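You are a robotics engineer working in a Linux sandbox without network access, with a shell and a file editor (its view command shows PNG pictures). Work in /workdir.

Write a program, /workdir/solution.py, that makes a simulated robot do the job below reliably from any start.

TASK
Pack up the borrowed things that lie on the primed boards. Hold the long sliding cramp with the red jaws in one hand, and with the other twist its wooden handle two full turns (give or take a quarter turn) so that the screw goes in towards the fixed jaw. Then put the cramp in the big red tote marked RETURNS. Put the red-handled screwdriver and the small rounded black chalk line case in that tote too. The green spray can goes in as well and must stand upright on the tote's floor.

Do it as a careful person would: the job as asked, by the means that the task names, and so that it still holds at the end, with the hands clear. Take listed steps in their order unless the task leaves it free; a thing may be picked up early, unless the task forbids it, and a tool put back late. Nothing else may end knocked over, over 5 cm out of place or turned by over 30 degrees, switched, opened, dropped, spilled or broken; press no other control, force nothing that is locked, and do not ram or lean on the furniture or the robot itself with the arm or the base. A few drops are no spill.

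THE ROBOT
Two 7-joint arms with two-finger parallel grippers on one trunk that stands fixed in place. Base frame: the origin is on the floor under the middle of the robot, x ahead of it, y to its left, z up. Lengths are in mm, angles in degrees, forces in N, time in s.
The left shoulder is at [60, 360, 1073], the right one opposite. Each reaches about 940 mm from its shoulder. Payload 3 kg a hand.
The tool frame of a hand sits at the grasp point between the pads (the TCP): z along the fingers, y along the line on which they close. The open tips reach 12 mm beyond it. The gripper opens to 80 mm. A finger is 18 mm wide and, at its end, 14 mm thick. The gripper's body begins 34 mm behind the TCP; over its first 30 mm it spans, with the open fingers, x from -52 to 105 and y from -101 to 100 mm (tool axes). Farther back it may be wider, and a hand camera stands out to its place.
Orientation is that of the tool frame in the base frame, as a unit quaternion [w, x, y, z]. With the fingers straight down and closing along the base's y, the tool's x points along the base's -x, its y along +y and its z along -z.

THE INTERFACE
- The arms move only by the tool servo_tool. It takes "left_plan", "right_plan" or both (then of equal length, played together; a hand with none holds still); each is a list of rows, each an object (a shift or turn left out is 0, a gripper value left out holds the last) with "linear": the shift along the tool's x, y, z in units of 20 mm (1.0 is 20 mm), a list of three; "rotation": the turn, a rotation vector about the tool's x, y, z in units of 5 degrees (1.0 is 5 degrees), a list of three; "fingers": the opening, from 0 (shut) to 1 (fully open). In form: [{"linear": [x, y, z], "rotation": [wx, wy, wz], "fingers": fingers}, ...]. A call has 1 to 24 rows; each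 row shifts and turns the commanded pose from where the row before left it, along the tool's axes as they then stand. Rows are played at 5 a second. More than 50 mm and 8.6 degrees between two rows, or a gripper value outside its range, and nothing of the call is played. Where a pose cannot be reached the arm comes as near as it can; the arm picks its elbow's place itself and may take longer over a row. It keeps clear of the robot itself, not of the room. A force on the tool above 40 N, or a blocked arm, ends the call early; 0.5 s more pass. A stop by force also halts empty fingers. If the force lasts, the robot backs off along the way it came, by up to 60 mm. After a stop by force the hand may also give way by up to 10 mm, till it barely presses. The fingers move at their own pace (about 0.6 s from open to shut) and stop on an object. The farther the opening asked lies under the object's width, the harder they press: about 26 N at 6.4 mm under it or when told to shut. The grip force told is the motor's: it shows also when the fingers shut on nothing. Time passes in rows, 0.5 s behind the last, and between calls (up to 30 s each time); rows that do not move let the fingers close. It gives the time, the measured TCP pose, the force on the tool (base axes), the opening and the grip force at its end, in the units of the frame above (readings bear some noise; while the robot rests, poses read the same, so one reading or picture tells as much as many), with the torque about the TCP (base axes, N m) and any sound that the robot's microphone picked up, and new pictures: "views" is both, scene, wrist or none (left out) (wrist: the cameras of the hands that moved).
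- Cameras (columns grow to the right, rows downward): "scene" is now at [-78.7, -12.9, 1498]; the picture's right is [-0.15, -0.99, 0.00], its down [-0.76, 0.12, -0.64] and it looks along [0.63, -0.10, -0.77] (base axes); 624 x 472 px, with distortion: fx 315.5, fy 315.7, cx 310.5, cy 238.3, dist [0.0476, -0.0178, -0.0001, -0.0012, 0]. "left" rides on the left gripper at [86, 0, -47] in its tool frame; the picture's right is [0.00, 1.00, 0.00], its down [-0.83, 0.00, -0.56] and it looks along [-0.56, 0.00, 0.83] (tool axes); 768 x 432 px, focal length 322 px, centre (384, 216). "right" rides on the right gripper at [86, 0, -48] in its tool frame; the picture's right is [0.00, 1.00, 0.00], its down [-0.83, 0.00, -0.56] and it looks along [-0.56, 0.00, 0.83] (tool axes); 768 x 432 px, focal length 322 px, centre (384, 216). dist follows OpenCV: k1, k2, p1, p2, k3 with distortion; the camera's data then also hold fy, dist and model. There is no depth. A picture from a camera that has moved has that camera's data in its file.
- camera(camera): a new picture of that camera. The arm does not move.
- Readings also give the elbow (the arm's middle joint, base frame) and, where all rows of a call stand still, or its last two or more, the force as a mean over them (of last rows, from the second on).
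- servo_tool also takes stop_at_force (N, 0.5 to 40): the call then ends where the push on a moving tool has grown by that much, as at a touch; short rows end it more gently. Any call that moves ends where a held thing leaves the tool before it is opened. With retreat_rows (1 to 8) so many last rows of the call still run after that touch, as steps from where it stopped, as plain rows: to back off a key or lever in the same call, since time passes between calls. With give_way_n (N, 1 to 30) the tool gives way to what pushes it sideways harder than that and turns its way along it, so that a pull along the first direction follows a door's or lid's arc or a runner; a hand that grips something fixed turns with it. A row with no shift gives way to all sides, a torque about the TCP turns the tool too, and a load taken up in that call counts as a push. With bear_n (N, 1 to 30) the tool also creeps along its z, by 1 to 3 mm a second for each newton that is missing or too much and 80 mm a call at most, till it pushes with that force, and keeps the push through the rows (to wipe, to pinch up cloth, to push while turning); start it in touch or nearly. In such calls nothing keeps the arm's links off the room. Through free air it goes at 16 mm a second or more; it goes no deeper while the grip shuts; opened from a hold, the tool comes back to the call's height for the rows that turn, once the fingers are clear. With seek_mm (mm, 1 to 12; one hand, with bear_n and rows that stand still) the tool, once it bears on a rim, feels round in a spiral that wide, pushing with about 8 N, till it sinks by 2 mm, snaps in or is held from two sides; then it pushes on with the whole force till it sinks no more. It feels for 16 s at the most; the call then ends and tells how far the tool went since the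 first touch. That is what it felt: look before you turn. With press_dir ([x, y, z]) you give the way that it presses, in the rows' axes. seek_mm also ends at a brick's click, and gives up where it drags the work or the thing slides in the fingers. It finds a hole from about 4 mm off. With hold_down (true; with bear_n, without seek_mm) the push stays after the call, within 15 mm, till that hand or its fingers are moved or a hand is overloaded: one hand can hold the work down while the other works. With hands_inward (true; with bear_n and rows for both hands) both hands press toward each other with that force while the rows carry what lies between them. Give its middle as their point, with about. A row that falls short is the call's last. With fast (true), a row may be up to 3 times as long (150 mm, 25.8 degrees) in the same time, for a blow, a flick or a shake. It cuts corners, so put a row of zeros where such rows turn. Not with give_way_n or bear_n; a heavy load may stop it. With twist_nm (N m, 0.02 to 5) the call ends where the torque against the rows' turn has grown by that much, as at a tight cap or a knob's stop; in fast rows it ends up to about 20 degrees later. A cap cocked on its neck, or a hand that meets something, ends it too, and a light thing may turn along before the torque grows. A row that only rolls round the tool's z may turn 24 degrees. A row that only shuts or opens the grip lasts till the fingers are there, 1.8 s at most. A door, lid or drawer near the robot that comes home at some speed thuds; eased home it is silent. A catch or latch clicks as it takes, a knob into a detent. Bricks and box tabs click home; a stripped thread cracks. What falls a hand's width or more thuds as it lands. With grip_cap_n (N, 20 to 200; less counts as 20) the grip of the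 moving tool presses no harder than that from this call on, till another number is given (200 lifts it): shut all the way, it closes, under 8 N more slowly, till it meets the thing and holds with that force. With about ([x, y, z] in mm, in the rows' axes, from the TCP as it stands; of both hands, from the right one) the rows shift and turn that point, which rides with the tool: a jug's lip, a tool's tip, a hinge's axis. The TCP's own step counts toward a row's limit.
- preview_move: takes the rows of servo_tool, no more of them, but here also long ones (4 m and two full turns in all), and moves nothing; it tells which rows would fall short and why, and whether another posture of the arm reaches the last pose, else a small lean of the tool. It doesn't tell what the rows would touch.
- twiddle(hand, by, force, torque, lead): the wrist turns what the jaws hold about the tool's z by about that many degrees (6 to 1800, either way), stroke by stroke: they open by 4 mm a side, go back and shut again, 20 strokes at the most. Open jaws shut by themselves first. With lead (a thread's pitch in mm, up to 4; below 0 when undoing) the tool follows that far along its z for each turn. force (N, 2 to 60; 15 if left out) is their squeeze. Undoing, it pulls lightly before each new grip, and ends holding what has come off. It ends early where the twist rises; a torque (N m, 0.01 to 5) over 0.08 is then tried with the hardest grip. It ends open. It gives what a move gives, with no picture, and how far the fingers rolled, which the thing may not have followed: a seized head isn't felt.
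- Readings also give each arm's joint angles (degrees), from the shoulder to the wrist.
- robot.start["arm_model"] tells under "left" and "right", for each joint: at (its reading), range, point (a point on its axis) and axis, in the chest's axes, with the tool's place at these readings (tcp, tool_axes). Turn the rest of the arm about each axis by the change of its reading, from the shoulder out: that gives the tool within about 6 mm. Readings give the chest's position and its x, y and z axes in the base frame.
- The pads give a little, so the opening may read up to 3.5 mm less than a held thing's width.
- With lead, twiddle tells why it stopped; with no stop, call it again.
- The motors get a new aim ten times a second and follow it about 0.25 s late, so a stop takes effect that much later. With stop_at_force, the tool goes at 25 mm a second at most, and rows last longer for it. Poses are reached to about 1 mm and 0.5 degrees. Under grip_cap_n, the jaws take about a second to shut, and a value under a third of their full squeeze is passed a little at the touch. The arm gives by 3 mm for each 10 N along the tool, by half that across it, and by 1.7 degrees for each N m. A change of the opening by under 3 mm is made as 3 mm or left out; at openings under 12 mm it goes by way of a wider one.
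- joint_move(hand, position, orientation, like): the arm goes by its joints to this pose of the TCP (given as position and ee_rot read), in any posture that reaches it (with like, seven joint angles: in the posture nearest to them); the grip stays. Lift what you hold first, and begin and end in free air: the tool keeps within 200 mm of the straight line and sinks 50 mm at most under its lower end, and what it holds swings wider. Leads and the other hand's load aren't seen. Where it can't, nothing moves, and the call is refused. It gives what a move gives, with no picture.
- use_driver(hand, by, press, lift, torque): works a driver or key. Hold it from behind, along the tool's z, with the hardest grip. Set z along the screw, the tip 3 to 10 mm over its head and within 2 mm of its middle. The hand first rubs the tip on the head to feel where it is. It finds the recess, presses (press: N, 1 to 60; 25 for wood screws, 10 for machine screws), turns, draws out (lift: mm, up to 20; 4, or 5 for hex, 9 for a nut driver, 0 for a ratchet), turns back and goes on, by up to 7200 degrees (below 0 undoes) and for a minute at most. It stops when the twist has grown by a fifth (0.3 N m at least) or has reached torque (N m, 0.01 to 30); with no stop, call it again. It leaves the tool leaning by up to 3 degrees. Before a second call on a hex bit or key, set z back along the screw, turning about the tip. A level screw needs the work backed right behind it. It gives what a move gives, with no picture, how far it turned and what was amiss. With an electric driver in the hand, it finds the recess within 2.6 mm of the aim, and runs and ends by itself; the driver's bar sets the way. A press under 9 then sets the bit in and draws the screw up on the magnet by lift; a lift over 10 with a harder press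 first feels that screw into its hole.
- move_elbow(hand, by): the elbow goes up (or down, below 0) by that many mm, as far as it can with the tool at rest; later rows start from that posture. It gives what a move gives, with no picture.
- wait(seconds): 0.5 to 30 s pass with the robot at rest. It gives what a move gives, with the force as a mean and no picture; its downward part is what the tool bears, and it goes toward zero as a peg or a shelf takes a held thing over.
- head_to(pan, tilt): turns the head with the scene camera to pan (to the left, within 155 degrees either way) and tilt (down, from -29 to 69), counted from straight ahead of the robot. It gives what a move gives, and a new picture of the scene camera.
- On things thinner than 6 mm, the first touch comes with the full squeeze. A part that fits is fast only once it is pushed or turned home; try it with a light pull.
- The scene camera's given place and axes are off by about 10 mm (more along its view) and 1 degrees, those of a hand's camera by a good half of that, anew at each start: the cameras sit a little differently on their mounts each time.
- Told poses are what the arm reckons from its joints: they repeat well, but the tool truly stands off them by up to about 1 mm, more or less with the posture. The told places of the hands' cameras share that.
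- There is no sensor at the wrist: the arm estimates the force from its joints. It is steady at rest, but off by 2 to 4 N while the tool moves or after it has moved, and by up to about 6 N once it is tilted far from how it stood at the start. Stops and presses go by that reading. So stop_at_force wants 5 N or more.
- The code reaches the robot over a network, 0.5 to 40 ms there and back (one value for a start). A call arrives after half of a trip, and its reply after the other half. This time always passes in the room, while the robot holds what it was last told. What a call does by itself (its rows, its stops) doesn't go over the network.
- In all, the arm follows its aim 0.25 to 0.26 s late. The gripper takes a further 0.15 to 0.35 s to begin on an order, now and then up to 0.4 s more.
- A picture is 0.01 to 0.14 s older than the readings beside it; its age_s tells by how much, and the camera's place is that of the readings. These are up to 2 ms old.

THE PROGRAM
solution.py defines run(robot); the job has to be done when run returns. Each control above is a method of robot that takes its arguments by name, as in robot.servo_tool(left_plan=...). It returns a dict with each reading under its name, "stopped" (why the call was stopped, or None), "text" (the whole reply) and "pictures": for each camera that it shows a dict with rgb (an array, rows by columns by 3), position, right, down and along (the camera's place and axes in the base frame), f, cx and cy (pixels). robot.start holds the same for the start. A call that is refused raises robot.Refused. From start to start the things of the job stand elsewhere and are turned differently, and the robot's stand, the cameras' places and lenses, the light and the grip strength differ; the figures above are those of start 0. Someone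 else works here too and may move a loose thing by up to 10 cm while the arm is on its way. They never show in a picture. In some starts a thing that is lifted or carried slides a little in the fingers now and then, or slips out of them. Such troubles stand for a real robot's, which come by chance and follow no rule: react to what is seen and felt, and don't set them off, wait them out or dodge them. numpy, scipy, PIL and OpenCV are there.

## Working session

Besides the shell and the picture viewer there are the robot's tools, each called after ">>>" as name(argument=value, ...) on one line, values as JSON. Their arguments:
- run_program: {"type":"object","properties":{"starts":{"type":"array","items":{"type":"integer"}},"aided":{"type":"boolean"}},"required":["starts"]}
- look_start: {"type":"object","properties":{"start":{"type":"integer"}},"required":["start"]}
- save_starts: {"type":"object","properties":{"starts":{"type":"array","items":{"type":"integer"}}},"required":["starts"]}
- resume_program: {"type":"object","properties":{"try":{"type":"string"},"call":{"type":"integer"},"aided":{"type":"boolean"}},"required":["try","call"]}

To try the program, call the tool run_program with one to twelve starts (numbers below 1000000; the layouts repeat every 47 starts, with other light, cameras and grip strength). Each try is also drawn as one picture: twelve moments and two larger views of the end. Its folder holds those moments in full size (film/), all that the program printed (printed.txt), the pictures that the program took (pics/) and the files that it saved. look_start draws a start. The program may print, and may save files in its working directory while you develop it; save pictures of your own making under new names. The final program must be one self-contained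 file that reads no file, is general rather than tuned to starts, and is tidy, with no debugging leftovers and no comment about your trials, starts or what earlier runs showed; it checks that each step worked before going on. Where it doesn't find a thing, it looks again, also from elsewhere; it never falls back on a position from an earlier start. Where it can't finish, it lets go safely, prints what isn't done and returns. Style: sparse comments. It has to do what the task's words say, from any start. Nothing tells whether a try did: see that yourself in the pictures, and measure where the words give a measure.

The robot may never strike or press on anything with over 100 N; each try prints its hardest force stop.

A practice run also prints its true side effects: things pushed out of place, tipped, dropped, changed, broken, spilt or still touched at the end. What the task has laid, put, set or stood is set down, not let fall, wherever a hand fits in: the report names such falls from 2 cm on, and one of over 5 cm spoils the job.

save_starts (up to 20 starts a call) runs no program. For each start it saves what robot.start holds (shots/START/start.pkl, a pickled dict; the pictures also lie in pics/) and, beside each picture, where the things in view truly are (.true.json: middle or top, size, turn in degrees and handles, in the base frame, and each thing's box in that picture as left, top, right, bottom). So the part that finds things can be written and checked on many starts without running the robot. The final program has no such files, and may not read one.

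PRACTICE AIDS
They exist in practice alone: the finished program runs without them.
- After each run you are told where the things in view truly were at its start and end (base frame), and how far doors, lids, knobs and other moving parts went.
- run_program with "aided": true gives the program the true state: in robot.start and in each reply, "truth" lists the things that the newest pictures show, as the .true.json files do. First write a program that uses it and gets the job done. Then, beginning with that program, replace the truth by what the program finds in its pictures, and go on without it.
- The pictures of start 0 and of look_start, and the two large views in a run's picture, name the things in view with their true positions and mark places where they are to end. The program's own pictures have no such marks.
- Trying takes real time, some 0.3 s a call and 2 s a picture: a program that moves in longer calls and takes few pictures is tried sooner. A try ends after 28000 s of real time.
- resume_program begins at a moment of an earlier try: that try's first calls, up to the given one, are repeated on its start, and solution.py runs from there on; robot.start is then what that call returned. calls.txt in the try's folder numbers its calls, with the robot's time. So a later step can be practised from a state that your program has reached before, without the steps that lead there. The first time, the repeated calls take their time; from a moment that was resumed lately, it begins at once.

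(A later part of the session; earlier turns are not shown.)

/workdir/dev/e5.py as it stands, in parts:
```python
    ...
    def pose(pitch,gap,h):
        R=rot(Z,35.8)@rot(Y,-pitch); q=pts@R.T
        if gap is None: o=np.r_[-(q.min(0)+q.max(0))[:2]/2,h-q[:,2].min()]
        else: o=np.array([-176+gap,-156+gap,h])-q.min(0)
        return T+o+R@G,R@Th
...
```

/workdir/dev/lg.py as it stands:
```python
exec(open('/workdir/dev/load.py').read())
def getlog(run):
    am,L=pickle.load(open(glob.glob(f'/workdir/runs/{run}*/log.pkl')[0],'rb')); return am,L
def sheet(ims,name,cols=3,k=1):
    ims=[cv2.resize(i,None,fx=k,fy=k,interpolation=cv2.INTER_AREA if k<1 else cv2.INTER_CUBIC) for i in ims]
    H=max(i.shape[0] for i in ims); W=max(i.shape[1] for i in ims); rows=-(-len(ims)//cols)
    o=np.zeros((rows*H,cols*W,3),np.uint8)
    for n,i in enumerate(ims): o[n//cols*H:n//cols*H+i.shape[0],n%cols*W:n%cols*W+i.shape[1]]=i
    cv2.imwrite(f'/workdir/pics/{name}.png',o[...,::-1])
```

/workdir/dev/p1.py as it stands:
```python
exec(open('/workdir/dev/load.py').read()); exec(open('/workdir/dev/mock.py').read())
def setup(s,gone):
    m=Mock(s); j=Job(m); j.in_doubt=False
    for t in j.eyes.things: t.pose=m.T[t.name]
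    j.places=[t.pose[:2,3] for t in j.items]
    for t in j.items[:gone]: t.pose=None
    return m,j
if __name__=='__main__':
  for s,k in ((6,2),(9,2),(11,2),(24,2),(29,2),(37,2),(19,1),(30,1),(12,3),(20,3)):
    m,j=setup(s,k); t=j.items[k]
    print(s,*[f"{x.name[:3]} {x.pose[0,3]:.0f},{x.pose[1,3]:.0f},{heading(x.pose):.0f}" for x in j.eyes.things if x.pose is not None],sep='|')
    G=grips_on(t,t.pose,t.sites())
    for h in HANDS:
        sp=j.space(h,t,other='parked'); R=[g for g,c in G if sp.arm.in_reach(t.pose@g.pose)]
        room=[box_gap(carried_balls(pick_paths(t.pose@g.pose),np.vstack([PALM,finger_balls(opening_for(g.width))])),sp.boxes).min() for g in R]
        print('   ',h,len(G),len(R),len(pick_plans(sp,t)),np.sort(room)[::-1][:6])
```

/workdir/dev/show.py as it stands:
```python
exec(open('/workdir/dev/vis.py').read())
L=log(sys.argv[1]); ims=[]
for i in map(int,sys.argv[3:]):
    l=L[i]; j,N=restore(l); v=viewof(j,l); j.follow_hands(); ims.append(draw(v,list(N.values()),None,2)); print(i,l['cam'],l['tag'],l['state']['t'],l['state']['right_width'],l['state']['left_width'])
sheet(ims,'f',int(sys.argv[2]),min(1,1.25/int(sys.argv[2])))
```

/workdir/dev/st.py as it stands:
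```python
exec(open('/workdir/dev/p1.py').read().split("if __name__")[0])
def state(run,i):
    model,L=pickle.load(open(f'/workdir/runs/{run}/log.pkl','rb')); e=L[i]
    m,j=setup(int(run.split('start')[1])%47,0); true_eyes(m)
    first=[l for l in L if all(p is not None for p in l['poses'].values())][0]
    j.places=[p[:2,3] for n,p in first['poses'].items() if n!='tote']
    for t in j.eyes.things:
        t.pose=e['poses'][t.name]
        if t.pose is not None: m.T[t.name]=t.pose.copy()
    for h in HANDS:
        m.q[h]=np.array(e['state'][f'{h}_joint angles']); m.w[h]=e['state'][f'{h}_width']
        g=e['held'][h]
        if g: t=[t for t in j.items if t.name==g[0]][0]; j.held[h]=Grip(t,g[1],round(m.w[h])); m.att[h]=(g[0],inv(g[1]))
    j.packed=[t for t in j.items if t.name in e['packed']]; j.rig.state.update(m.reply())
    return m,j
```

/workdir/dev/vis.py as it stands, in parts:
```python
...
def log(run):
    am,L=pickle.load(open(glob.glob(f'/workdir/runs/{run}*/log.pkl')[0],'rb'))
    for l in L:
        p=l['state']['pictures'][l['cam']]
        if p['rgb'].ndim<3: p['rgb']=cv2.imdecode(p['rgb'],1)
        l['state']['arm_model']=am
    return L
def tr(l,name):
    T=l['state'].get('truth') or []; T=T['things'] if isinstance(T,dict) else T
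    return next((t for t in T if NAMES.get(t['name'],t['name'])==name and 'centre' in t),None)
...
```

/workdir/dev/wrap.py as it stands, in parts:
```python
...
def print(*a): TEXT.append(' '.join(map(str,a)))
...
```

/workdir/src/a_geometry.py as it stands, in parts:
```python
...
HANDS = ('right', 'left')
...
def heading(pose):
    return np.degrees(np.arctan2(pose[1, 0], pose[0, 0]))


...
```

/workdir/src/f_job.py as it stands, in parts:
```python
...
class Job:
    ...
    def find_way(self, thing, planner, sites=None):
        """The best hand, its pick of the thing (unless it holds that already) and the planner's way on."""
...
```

```bash
cd /workdir; grep -v "UNSEEN s0.0" runs/030_start141/log.txt | cut -c1-130 | head -75
```

```text
26 survey [-0 0 1] [-1 -0 1] [-1 0 0] [-1 1 1] [-1 -0 1]
26 set_cramp_down
26 pick right cramp 1.8 [0.2 -0.0 -1.0]
   #9 cramp s0.6 m0.61 d[-1 -2 -0 -0 0 -0] e[0 1 1]
   #10 cramp s0.3 m0.50 d[0 0 -0 0 0 -1] e[0 1 0]
67 put right 5.6 [414 180 826]
   #12 cramp s0.5 m0.80 d[-1 -0 -2 0 -1 0] e[1 0 -1]t2
   touch [413 181 829]
   #13 cramp s0.4 m0.64 d[3 1 -1 -0 1 0] e[1 3 -2]
97 pick left cramp 1.7 [-0.1 -0.5 -0.9]
   #15 cramp s0.3 m0.84 d[-4 0 0 -0 -1 -0] e[-1 -0 -1]
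   #16 cramp s0.3 m0.71 d[0 0 -0 -0 -0 0] e[-1 0 -1]
110 pick right cramp 3.6 [-0.0 -0.2 -1.0]
   #18 cramp s0.5 m0.68 d[2 -1 -0 0 0 1] e[0 2 -0]t4
   #19 cramp s0.2 m0.66 d[1 -0 0 0 -0 -0] e[1 2 -0]t4
133 twist
   #22 cramp s1.5 m0.62 d[-5 0 -2 2 1 -0] e[2 -2 -1]t15
156 INJECT twist [476 -61 1116]
Setback: the cramp slipped out of the fingers.
197 survey [-0 -0 1] [-0 -1 0]t178 [-1 0 1]t23 [-2 0 1] [-1 -0 0]
197 rake
197 make_room
197 pick left spray can 1.9 [-0.0 -0.3 -0.9]
   #29 spray s1.0 m0.77 d[2 -1 0 0 -0 -0] e[1 -1 1]
   #30 spray s1.0 m0.74 d[-0 0 0 0 -0 -0] e[0 -1 1]
230 put left 5.2 [491 201 970]
   #32 spray s1.3 m0.74 d[1 0 -0 0 -2 0] e[0 -1 0]
   touch [492 201 972]
   #33 spray s0.9 m0.64 d[-3 -0 0 0 -0 -0] e[-0 -2 0]
248 rake
248 pick left cramp 1.2 [0.2 -0.3 -0.9]
   #35 cramp s0.5 m0.74 d[-0 0 0 -0 -0 -0] e[-1 -1 0]t178
   #36 cramp s0.2 m0.70 d[1 0 -0 -0 0 -1] e[-1 -1 0]t178
   #38 cramp s0.9 m0.93 d[-0 0 -1 1 -0 -0] e[-0 -0 0]t171
   touch [869 181 827]
317 survey [-1 1 1] [-1 0 1]t23 [-1 1 1] [-1 1 1]
328 put left 0.9 [795 137 827]
   #51 cramp s0.8 m0.88 d[1 1 -3 1 9 1] e[1 1 -0]t171
   touch [793 136 827]
   #52 cramp s0.3 m0.79 d[-2 -1 0 -0 0 -0] e[-0 -1 -1]t180
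346 rake
346 pick left cramp 2.0 [-0.0 0.0 -1.0]
   #54 cramp s0.6 m0.85 d[-2 1 -0 0 -0 0] e[-0 -3 -1]t180
   #55 cramp s0.5 m0.81 d[-0 -0 -0 0 -0 0] e[-0 -3 -1]t180
   #57 cramp s1.2 m0.71 d[4 2 3 2 13 0] e[3 1 -2]t174
   touch [856 199 827]
394 survey [-1 1 1] [-1 1 1]t23 [-1 1 0] [-1 1 0]
403 put left 0.9 [786 140 830]
   #63 tote UNSEEN s0.1 m0.00 d[0 0 0 0 -0 -0] e[-1 1 1]
   #63 cramp s1.1 m0.52 d[1 -1 -5 -0 6 3] e[2 -0 -2]t168
   touch [787 141 826]
   #64 cramp s0.4 m0.79 d[-2 2 0 0 3 -3] e[1 -3 1]t178
420 rake
420 pick left cramp 2.0 [0.0 -0.0 -1.0]
   #66 cramp s0.6 m0.88 d[-2 -2 2 -0 -0 -1] e[-1 -4 -1]t178
   #67 cramp s0.5 m0.75 d[0 -0 -0 0 -0 -0] e[-1 -4 -1]t178
   #69 tote UNSEEN s0.1 m0.00 d[0 0 0 -0 -0 0] e[-1 1 1]
   #69 cramp UNSEEN s1.2 m0.18 d[0 0 0 0 0 0] e[1 -5 0]t154
480 survey [-1 0 0] [-1 1 1]t23 [-1 1 1] [-1 0 0]
499 put left 1.2 [813 148 827]
   #78 cramp s1.1 m0.78 d[-0 -1 6 -0 4 1] e[-3 -3 3]t173
505 servo_tool stopped in row 3 (left hand): the held thing left the tool; the commanded pose is now the measured o
Setback: the cramp slipped out of the fingers.
665 survey [-1 -1 1] [-1 -2 -1]t178 [-1 -0 0]t23 NONE [-1 -0 0]
665 set_cramp_down
665 pick left cramp 1.9 [0.1 0.3 -0.9]
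   #99 cramp s0.3 m0.73 d[0 1 -1 0 -1 1] e[0 -2 -0]t178
   #100 cramp s0.2 m0.57 d[-4 -1 0 -0 -0 -0] e[-2 -6 -1]t178
   touch [799 118 826]
711 put left 3.3 [807 134 827]
   #102 cramp s0.6 m0.78 d[0 -1 -2 0 -2 1] e[-3 -5 3]t178
   touch [808 132 832]
   #103 cramp s0.5 m0.84 d[1 2 1 0 0 -1] e[-1 -6 -2]t180
726 set_cramp_down
726 pick left cramp 2.0 [-0.1 -0.2 -1.0]
```

```bash
cd /workdir; for s in 142 143 144 145 147 149 151; do echo == $s; grep -v "^   #\|touch" runs/030_start$s/log.txt | cut -c1-100 | sed -n '/INJECT/,$p' | grep -v "^Not done" | head -32; done
```

```text
== 142
184 INJECT carry 0.75 [618 -141 1122]
Setback: the cramp slipped out of the fingers.
348 survey [-1 1 0] NONE [-1 0 -0]t23 [-1 0 -0] [-1 -0 -0]
Setback: the cramp is not to be seen.
526 survey [-1 1 0] NONE [-1 0 -0]t23 [-1 0 -0] [-1 -0 -0]
Setback: the cramp is not to be seen.
696 survey [-1 1 0] NONE [-2 -0 -0]t23 [-1 -0 -0] [-1 -0 -0]
Setback: the cramp is not to be seen.
867 survey [-1 1 0] NONE [-2 0 0]t23 [-1 -0 -0] [-1 -0 -0]
Setback: the cramp is not to be seen.
922 survey [-0 1 -0] NONE [-1 0 0]t23 [-0 0 -0] [0 -0 -0]
922 pick right screwdriver 2.0 [0.0 0.0 -1.0]
946 put right 6.8 [752 -265 829]
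Setback: the screwdriver met something on its way down.
982 survey [-1 1 1] NONE [-1 0 -0] [-1 0 -0]
982 put right 5.0 [759 -283 829]
Setback: the screwdriver met something on its way down.
1012 survey [-1 1 1] NONE [-1 1 0] [-1 0 -0]
1012 put right 5.0 [748 -270 825]
Setback: the screwdriver met something on its way down.
1043 survey [-1 1 1] NONE [-1 0 0] [-1 0 -0]
1043 put right 4.8 [763 -270 825]
Setback: the screwdriver met something on its way down.
1077 survey [-1 1 0] NONE [-1 0 0] [-1 0 -0]
1077 put right 5.0 [746 -282 824]
Setback: the screwdriver met something on its way down.
1106 survey [-1 2 1] NONE [-1 1 0] [-1 1 -0]
1106 put right 5.0 [760 -281 811]
Setback: the screwdriver met something on its way down.
1136 survey [-1 1 1] NONE [-1 0 0] [-1 0 -0]
1136 put right 4.9 [763 -280 821]
1163 end; real 2631 cpu 444
== 143
362 INJECT carry 0.77 [689 -151 1151]
Setback: the cramp slipped out of the fingers.
518 survey [0 -1 0] NONE [-0 -0 -1]t23 [1 -1 -0] [1 -0 -1]
Setback: the cramp is not to be seen.
685 survey [0 -1 0] NONE [-0 -1 -1]t23 [1 -1 -0] [1 -0 -1]
Setback: the cramp is not to be seen.
855 survey [1 -1 -0] NONE [0 -1 -1]t23 [1 -1 -1] [1 -0 -1]
Setback: the cramp is not to be seen.
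1030 survey [0 -1 0] NONE [0 -1 -1]t23 [1 -1 -0] [1 -0 -1]
1030 pick left screwdriver 1.6 [0.3 0.1 -1.0]
1073 put left 5.8 [574 114 827]
1095 pick right screwdriver 2.0 [-0.0 0.0 -1.0]
1110 put right 6.9 [732 -228 829]
Setback: the screwdriver met something on its way down.
1146 survey [1 -1 1] NONE [0 -0 0] [0 -0 -0]
1146 put right 5.0 [717 -229 832]
Setback: the screwdriver met something on its way down.
1163 put right 4.8 [531 131 819]
1194 end; real 2826 cpu 414
== 144
380 INJECT twist [405 8 1102]
Setback: the cramp slipped out of the fingers.
416 survey [1 -1 0] [-0 -1 -1]t41 [0 -1 0]t23 [1 -1 -0] [1 -1 -0]
416 topple_cramp
483 survey [1 -0 -0] [1 -2 -1]t42 [0 -1 0]t23 [1 -1 -0] [1 -1 -0]
483 topple_cramp
551 survey [1 -0 0] [1 -1 -2]t41 [0 -1 0]t23 [1 -1 -0] [1 -1 -0]
551 topple_cramp
604 survey [1 -0 0] [1 -1 -0]t41 [0 -0 0]t23 [1 -1 0] [1 -1 -0]
604 topple_cramp
666 survey [1 -1 0] [-0 -1 1]t42 [0 -1 0]t23 [1 -1 0] [1 -1 -0]
666 topple_cramp
726 survey [1 -1 0] [0 -1 -0]t41 [0 -1 0]t23 [1 -1 0] [1 -1 -0]
726 topple_cramp
782 survey [0 -1 -0] [0 -1 -1]t41 [0 -1 0]t23 [1 -1 0] [1 -1 -0]
782 topple_cramp
832 survey [0 -1 0] [0 -1 -1]t41 [0 -1 0]t23 [1 -1 -0] [1 -1 -0]
832 topple_cramp
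888 survey [1 -1 0] [0 -1 -0]t41 [0 -1 0]t23 [1 -1 0] [1 -1 0]
888 topple_cramp
940 survey [0 -1 0] [-0 -1 -1]t41 [0 -1 0]t23 [1 -1 0] [1 -1 -0]
940 topple_cramp
988 survey [1 -1 0] [1 -1 0]t41 [0 -1 0]t23 [1 -1 0] [1 -1 -0]
988 topple_cramp
1039 survey [1 -1 0] [1 -1 -1]t41 [0 -1 0]t23 [1 -1 0] [1 -1 -0]
1039 topple_cramp
1088 survey [1 -0 0] [0 -1 -0]t41 [0 -1 0]t23 [1 -1 0] [1 -1 -0]
1088 topple_cramp
1139 survey [1 -0 -0] [1 -1 0]t41 [0 -1 0]t23 [1 -1 0] [1 -1 0]
1139 make_room
1139 pick left spray can 2.0 [0.0 -0.0 -1.0]
1164 put left 2.6 [554 189 963]
== 145
253 INJECT carry 0.62 [557 -81 1104]
Setback: the cramp slipped out of the fingers.
412 survey [-0 0 1] [0 0 -0]t49 [1 -1 0]t23 [0 -1 1] [0 -1 0]
412 set_cramp_down
412 pick left cramp 0.9 [0.3 -0.4 -0.9]
457 put left 1.1 [409 76 818]
482 pick left cramp 1.0 [-0.1 0.2 -1.0]
Setback: the cramp is no longer where it was.
541 survey [0 -0 1] [1 -1 -1] [1 -1 1]t23 [0 -1 1] [0 -1 0]
541 set_cramp_down
541 pick right cramp 1.8 [0.2 -0.3 -0.9]
572 put right 4.0 [411 84 827]
586 set_cramp_down
602 pick left cramp 1.7 [-0.1 0.2 -1.0]
615 put left 3.9 [409 80 826]
640 pick right cramp 3.7 [0.2 -0.4 -0.9]
658 lay_cramp
690 pick right screwdriver 1.9 [0.2 -0.2 -1.0]
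713 put right 6.7 [412 172 827]
744 pick left screwdriver 1.8 [-0.3 0.4 -0.9]
758 put left 6.7 [432 151 828]
771 pick left screwdriver 1.8 [-0.3 0.4 -0.9]
792 put left 6.8 [414 146 828]
805 pick left screwdriver 1.8 [-0.2 0.2 -1.0]
825 put left 6.8 [463 95 827]
847 pick right screwdriver 1.7 [-0.4 0.3 -0.9]
864 put right 2.9 [589 -218 841]
900 pick left chalk line 1.8 [0.1 -0.2 -1.0]
Setback: the chalk line is no longer where it was.
944 survey [1 0 0] [0 -0 0] [0 -1 0]
944 pick right chalk line 0.8 [-0.1 0.3 -1.0]
964 put right 3.8 [695 -298 835]
== 147
176 INJECT carry 0.83 [678 -161 1145]
Setback: the cramp slipped out of the fingers.
341 survey [-0 0 1] NONE [0 0 -0]t23 [0 -0 1] [0 -0 0]
Setback: the cramp is not to be seen.
529 survey [-0 -0 0] NONE [0 1 -0]t23 [1 -0 -0] [1 -0 -0]
Setback: the cramp is not to be seen.
701 survey [-0 0 0] NONE [0 0 -0]t23 [1 -0 -0] [0 -0 0]
Setback: the cramp is not to be seen.
876 survey [0 0 0] NONE [0 0 -0]t23 [1 -0 -0] [0 -0 0]
Setback: the cramp is not to be seen.
931 survey [-0 0 0] NONE [0 0 0]t23 [1 -0 -0] [0 -0 -0]
931 pick left screwdriver 1.5 [-0.0 -0.5 -0.9]
956 put left 5.7 [492 224 828]
976 pick right screwdriver 2.0 [-0.0 -0.0 -1.0]
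989 put right 6.8 [751 -219 829]
Setback: the screwdriver met something on its way down.
1031 survey [1 1 -0] NONE [1 1 0] [1 1 -0]
1031 put right 5.0 [729 -186 827]
Setback: the screwdriver met something on its way down.
1058 survey [-1 0 -1] NONE [0 0 0] [0 0 -0]
1058 put right 5.0 [743 -227 820]
Setback: the screwdriver met something on its way down.
1086 survey [0 1 0] NONE [0 -0 0] [0 -0 0]
1086 put right 4.9 [748 -213 824]
Setback: the screwdriver met something on its way down.
1117 survey [0 1 -1] NONE [1 0 0] [1 0 -0]
1117 put right 4.8 [726 -191 825]
Setback: the screwdriver met something on its way down.
1148 survey [0 0 -0] NONE [0 -0 0] [1 0 0]
1148 put right 4.9 [756 -227 817]
Setback: the screwdriver met something on its way down.
1164 put right 4.1 [533 165 819]
== 149
179 INJECT carry 0.64 [519 -152 1162]
Setback: the cramp slipped out of the fingers.
211 survey [1 -0 1] [-1 -1 -2] [1 -1 0]t23 [1 -1 -0] [1 -1 -0]
211 pick left cramp 1.5 [0.1 -0.2 -1.0]
240 pick right cramp 2.7 [-0.2 0.4 -0.9]
Setback: the cramp is not where it was expected.
299 survey [1 -0 1] [-1 -1 -2] [1 -1 0]t23 [1 -0 0] [1 -0 -0]
299 pick left cramp 1.5 [0.1 -0.2 -1.0]
326 pick right cramp 2.7 [-0.2 0.4 -0.9]
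351 lay_cramp
397 pick left screwdriver 1.6 [-0.0 -0.5 -0.9]
412 put left 6.2 [533 46 828]
447 pick right screwdriver 1.9 [-0.2 -0.2 -1.0]
463 put right 6.9 [530 101 827]
477 pick right screwdriver 1.9 [-0.2 -0.1 -1.0]
500 put right 6.9 [540 77 827]
513 pick right screwdriver 1.9 [-0.2 -0.2 -1.0]
549 put right 6.9 [570 66 827]
562 pick right screwdriver 1.9 [-0.2 -0.2 -1.0]
583 put right 6.9 [570 70 827]
596 pick right screwdriver 2.0 [-0.2 -0.2 -1.0]
623 put right 6.9 [483 156 827]
637 pick right screwdriver 1.9 [-0.2 -0.1 -1.0]
656 put right 6.8 [484 91 827]
671 pick right screwdriver 1.9 [-0.3 -0.4 -0.9]
694 put right 6.8 [450 83 828]
707 pick right screwdriver 1.9 [-0.2 -0.2 -1.0]
728 put right 6.8 [522 112 827]
742 pick right screwdriver 1.9 [-0.3 -0.1 -1.0]
768 put right 6.9 [515 110 827]
780 pick right screwdriver 1.9 [0.0 -0.0 -1.0]
803 put right 6.8 [472 168 825]
== 151
195 INJECT carry 0.50 [538 -69 1046]
Setback: the cramp slipped out of the fingers.
227 survey [-1 1 0] [-1 1 -0] [-2 -0 1]t23 [-1 0 0] [-1 0 0]
227 set_cramp_down
227 make_room
Setback: there is no way to move the cramp.
263 survey [-1 1 0] [-1 1 -0] [-2 0 1]t23 [-1 1 0] [-1 0 0]
263 set_cramp_down
263 make_room
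Setback: there is no way to move the cramp.
296 survey [-1 1 0] [-1 1 -0] [-2 1 1]t23 [-1 1 0] [-1 0 0]
296 set_cramp_down
296 make_room
Setback: there is no way to move the cramp.
331 survey [-1 1 0] [-1 1 -0] [-2 -0 1]t23 [-1 0 0] [-1 0 0]
331 set_cramp_down
331 make_room
Setback: there is no way to move the cramp.
363 survey [-1 1 0] [-1 1 -0] [-2 0 1]t23 [-1 1 0] [-1 0 0]
363 pick left screwdriver 0.9 [0.1 -0.5 -0.9]
391 put left 5.4 [476 129 828]
424 pick right screwdriver 1.9 [-0.2 -0.2 -1.0]
438 put right 6.6 [712 -309 831]
468 pick right chalk line 1.8 [-0.1 -0.5 -0.9]
489 put right 6.2 [615 -384 837]
518 pick right spray can 1.8 [0.2 0.3 -0.9]
542 put right 6.6 [719 -229 974]
551 INJECT carry 0.68 [698 -118 1209]
Setback: the spray can slipped out of the fingers.
708 survey [-1 1 1] [-1 0 -1] NONE
Setback: the spray can is not to be seen.
888 survey [-1 1 1] [-1 0 -1] NONE
```

```bash
cd /workdir; export OMP_NUM_THREADS=1 OPENBLAS_NUM_THREADS=1; cat > /tmp/g3.py <<'E'
exec(open('/workdir/dev/vis.py').read())
L=log('030_start141'); last={}
for i,l in enumerate(L[:100]):
    for n in ('chalk line','cramp'):
        T=tr(l,n)
        if T and (n not in last or norm(np.subtract(T['centre'],last[n]))>4): print(i,l['tag'],l['state']['t'],n,T['centre'],T['yaw'],T['tilt'],l['held'].keys() and [h for h in HANDS if l['held'][h]]); last[n]=T['centre']
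E
python /tmp/g3.py; grep -n "force\|stopped" runs/030_start141/log.txt | cut -c1-150; python dev/show.py 030_start141 3 37 38 39 56 57 69
```

```text
0 survey 0.0 chalk line [839.0, 47.0, 834.0] 171.0 0 []
0 survey 0.0 cramp [400.0, 233.0, 823.0] 172.0 0 []
11 put 75.8 cramp [452.0, 205.0, 853.0] 76.0 2 ['right']
13 release 85.9 cramp [451.0, 206.0, 823.0] 75.0 0 []
17 close_on 116.5 cramp [450.0, 205.0, 837.0] 76.0 4 ['left']
20 measure_cramp 146.4 cramp [475.0, -17.0, 1127.0] 129.0 15 ['right']
23 survey 173.0 chalk line [868.0, 47.0, 834.0] -173.0 0 []
23 survey 173.0 cramp [694.0, 184.0, 824.0] 119.0 178 []
37 close_on 279.0 cramp [832.0, 195.0, 887.0] 112.0 171 ['left']
39 survey 291.1 cramp [831.0, 194.0, 907.0] 112.0 180 ['left']
50 put 335.7 cramp [779.0, 173.0, 859.0] 66.0 171 ['left']
52 release 346.5 cramp [776.0, 171.0, 823.0] 66.0 180 []
56 close_on 376.1 cramp [826.0, 198.0, 888.0] 114.0 174 ['left']
58 survey 388.1 cramp [826.0, 192.0, 908.0] 116.0 174 ['left']
62 put 409.1 cramp [764.0, 162.0, 863.0] 62.0 168 ['left']
64 release 419.6 cramp [764.0, 161.0, 821.0] 65.0 178 []
68 close_on 448.6 chalk line [852.0, -12.0, 822.0] 145.0 32 ['left']
68 close_on 448.6 cramp [820.0, 196.0, 914.0] 117.0 154 ['left']
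70 survey 465.1 chalk line [841.0, -16.0, 805.0] -178.0 0 ['left']
70 survey 465.1 cramp [790.0, 262.0, 912.0] 116.0 155 ['left']
77 put 503.4 cramp [789.0, 170.0, 846.0] 65.0 173 ['left']
79 survey 525.6 cramp [785.0, 172.0, 821.0] 70.0 178 []
68:505 servo_tool stopped in row 3 (left hand): the held thing left the tool; the commanded pose is now the measured o
158:1022 servo_tool stopped in row 1 (left hand): the force on the tool passed its limit at 40 N (the readings are from 
168:1052 servo_tool stopped in row 1 (left hand): the force on the tool passed its limit at 40 N (the readings are from 
178:1089 servo_tool stopped in row 1 (left hand): the force on the tool passed its limit at 40 N (the readings are from 
37 left close_on 279.0 79.8 17.9
38 scene close_on 279.0 79.8 17.9
39 right survey 291.1 79.8 17.9
56 left close_on 376.1 79.8 18.2
57 scene close_on 376.1 79.8 18.2
69 scene close_on 448.6 79.8 18.2
```

View /workdir/pics/f.png

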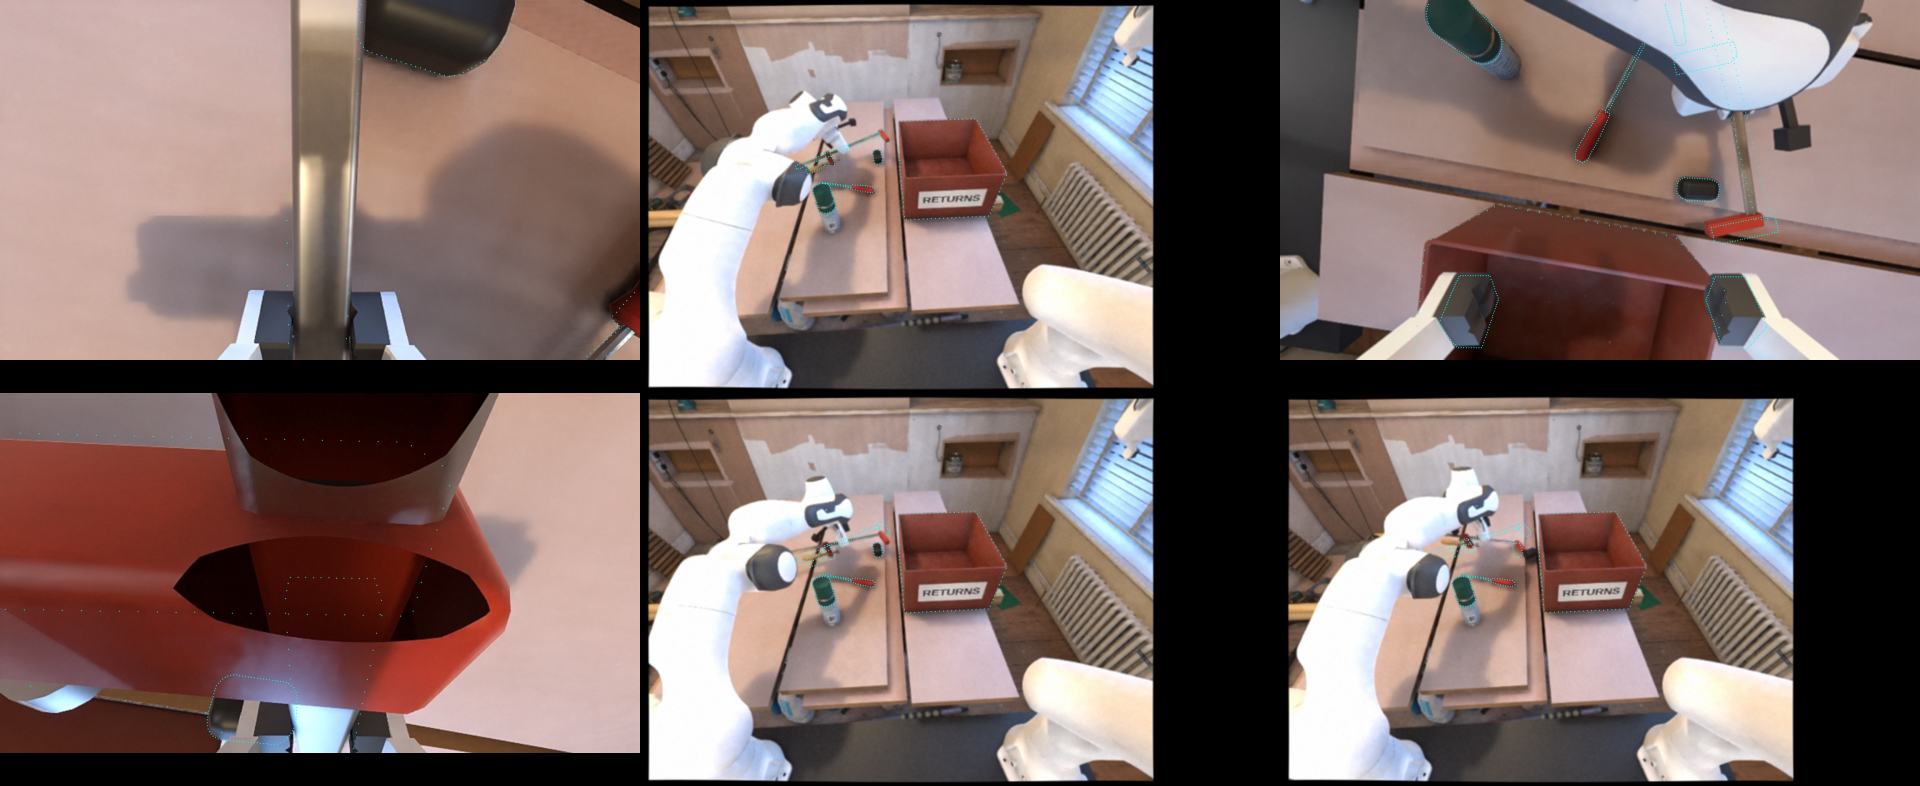

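```bash
cd /workdir; export OMP_NUM_THREADS=1 OPENBLAS_NUM_THREADS=1; cat > /tmp/g4.py <<'E'
exec(open('/workdir/dev/st.py').read())
model,L=pickle.load(open('/workdir/runs/030_start149/log.pkl','rb'))
idx=[i for i,l in enumerate(L) if l['tag']=='close_on' and l['cam']=='scene' and 'cramp' in l['packed']]
for i in idx[:5]:
    m,j=state('030_start149',i); j.in_doubt=False
    print(i,[(t.name[:3],*t.pose[:3,3].round().astype(int).tolist(),round(heading(t.pose)),t.pose[2,:3].round(2).tolist()) for t in (j.tote,j.cramp,j.driver)])
    for mg in (4,3,2):
        MARGIN=mg; r=[j.find_way(j.driver,j.plan_to_tote) for k in range(2)]; print('  ',mg,[w and (w[0],round(w[2].merit,1)) for w in r],flush=True)
    MARGIN=4
E
python /tmp/g4.py
```

```text
45 [('tot', 675, -212, 913, 0, [0.0, 0.0, 1.0]), ('cra', 691, -212, 871, 37, [0.21, -0.02, 0.98]), ('scr', 722, 220, 824, -96, [0.0, -0.0, 1.0])]
   4 [None, None]
   3 [None, None]
   2 [None, None]
51 [('tot', 675, -208, 913, 1, [0.0, 0.0, 1.0]), ('cra', 691, -212, 871, 37, [0.21, -0.02, 0.98]), ('scr', 490, 6, 825, -133, [-0.0, -0.0, 1.0])]
   4 [None, None]
   3 [None, None]
   2 [None, None]
57 [('tot', 675, -208, 913, 1, [0.0, 0.0, 1.0]), ('cra', 691, -212, 871, 37, [0.21, -0.02, 0.98]), ('scr', 482, 74, 825, -151, [-0.0, 0.0, 1.0])]
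   4 [('left', np.float64(-2.2)), None]
   3 [None, None]
   2 [None, None]
63 [('tot', 675, -208, 913, 1, [0.0, 0.0, 1.0]), ('cra', 691, -212, 871, 37, [0.21, -0.02, 0.98]), ('scr', 502, 38, 825, -135, [0.0, 0.0, 1.0])]
   4 [None, None]
   3 [('right', np.float64(1.2)), None]
   2 [None, ('right', np.float64(1.6))]
69 [('tot', 675, -208, 913, 1, [0.0, 0.0, 1.0]), ('cra', 691, -212, 871, 37, [0.21, -0.02, 0.98]), ('scr', 529, 29, 825, -139, [-0.0, -0.0, 1.0])]
   4 [None, None]
   3 [None, None]
   2 [None, None]
```

```bash
cd /workdir; ls; cat mk.sh; wc -l src/*; ls runs | tail -15
```

```text
__pycache__
dev
mk.sh
pics
runs
shots
solution.py
src
src_bak1
src_bak2
src_bak3
src_bak4
src_bak5
src_bak6
start0
tab.py
#!/bin/sh
cd /workdir; cat src/[a-f]_*.py "$@" > solution.py; python -m py_compile solution.py && wc -l solution.py
  127 src/a_geometry.py
  256 src/b_things.py
  340 src/c_vision.py
  172 src/d_arm.py
  320 src/e_plan.py
  658 src/f_job.py
 1873 total
029_start138
029_start139
029_start140
030_start141
030_start142
030_start143
030_start144
030_start145
030_start146
030_start147
030_start148
030_start149
030_start150
030_start151
030_start152
```

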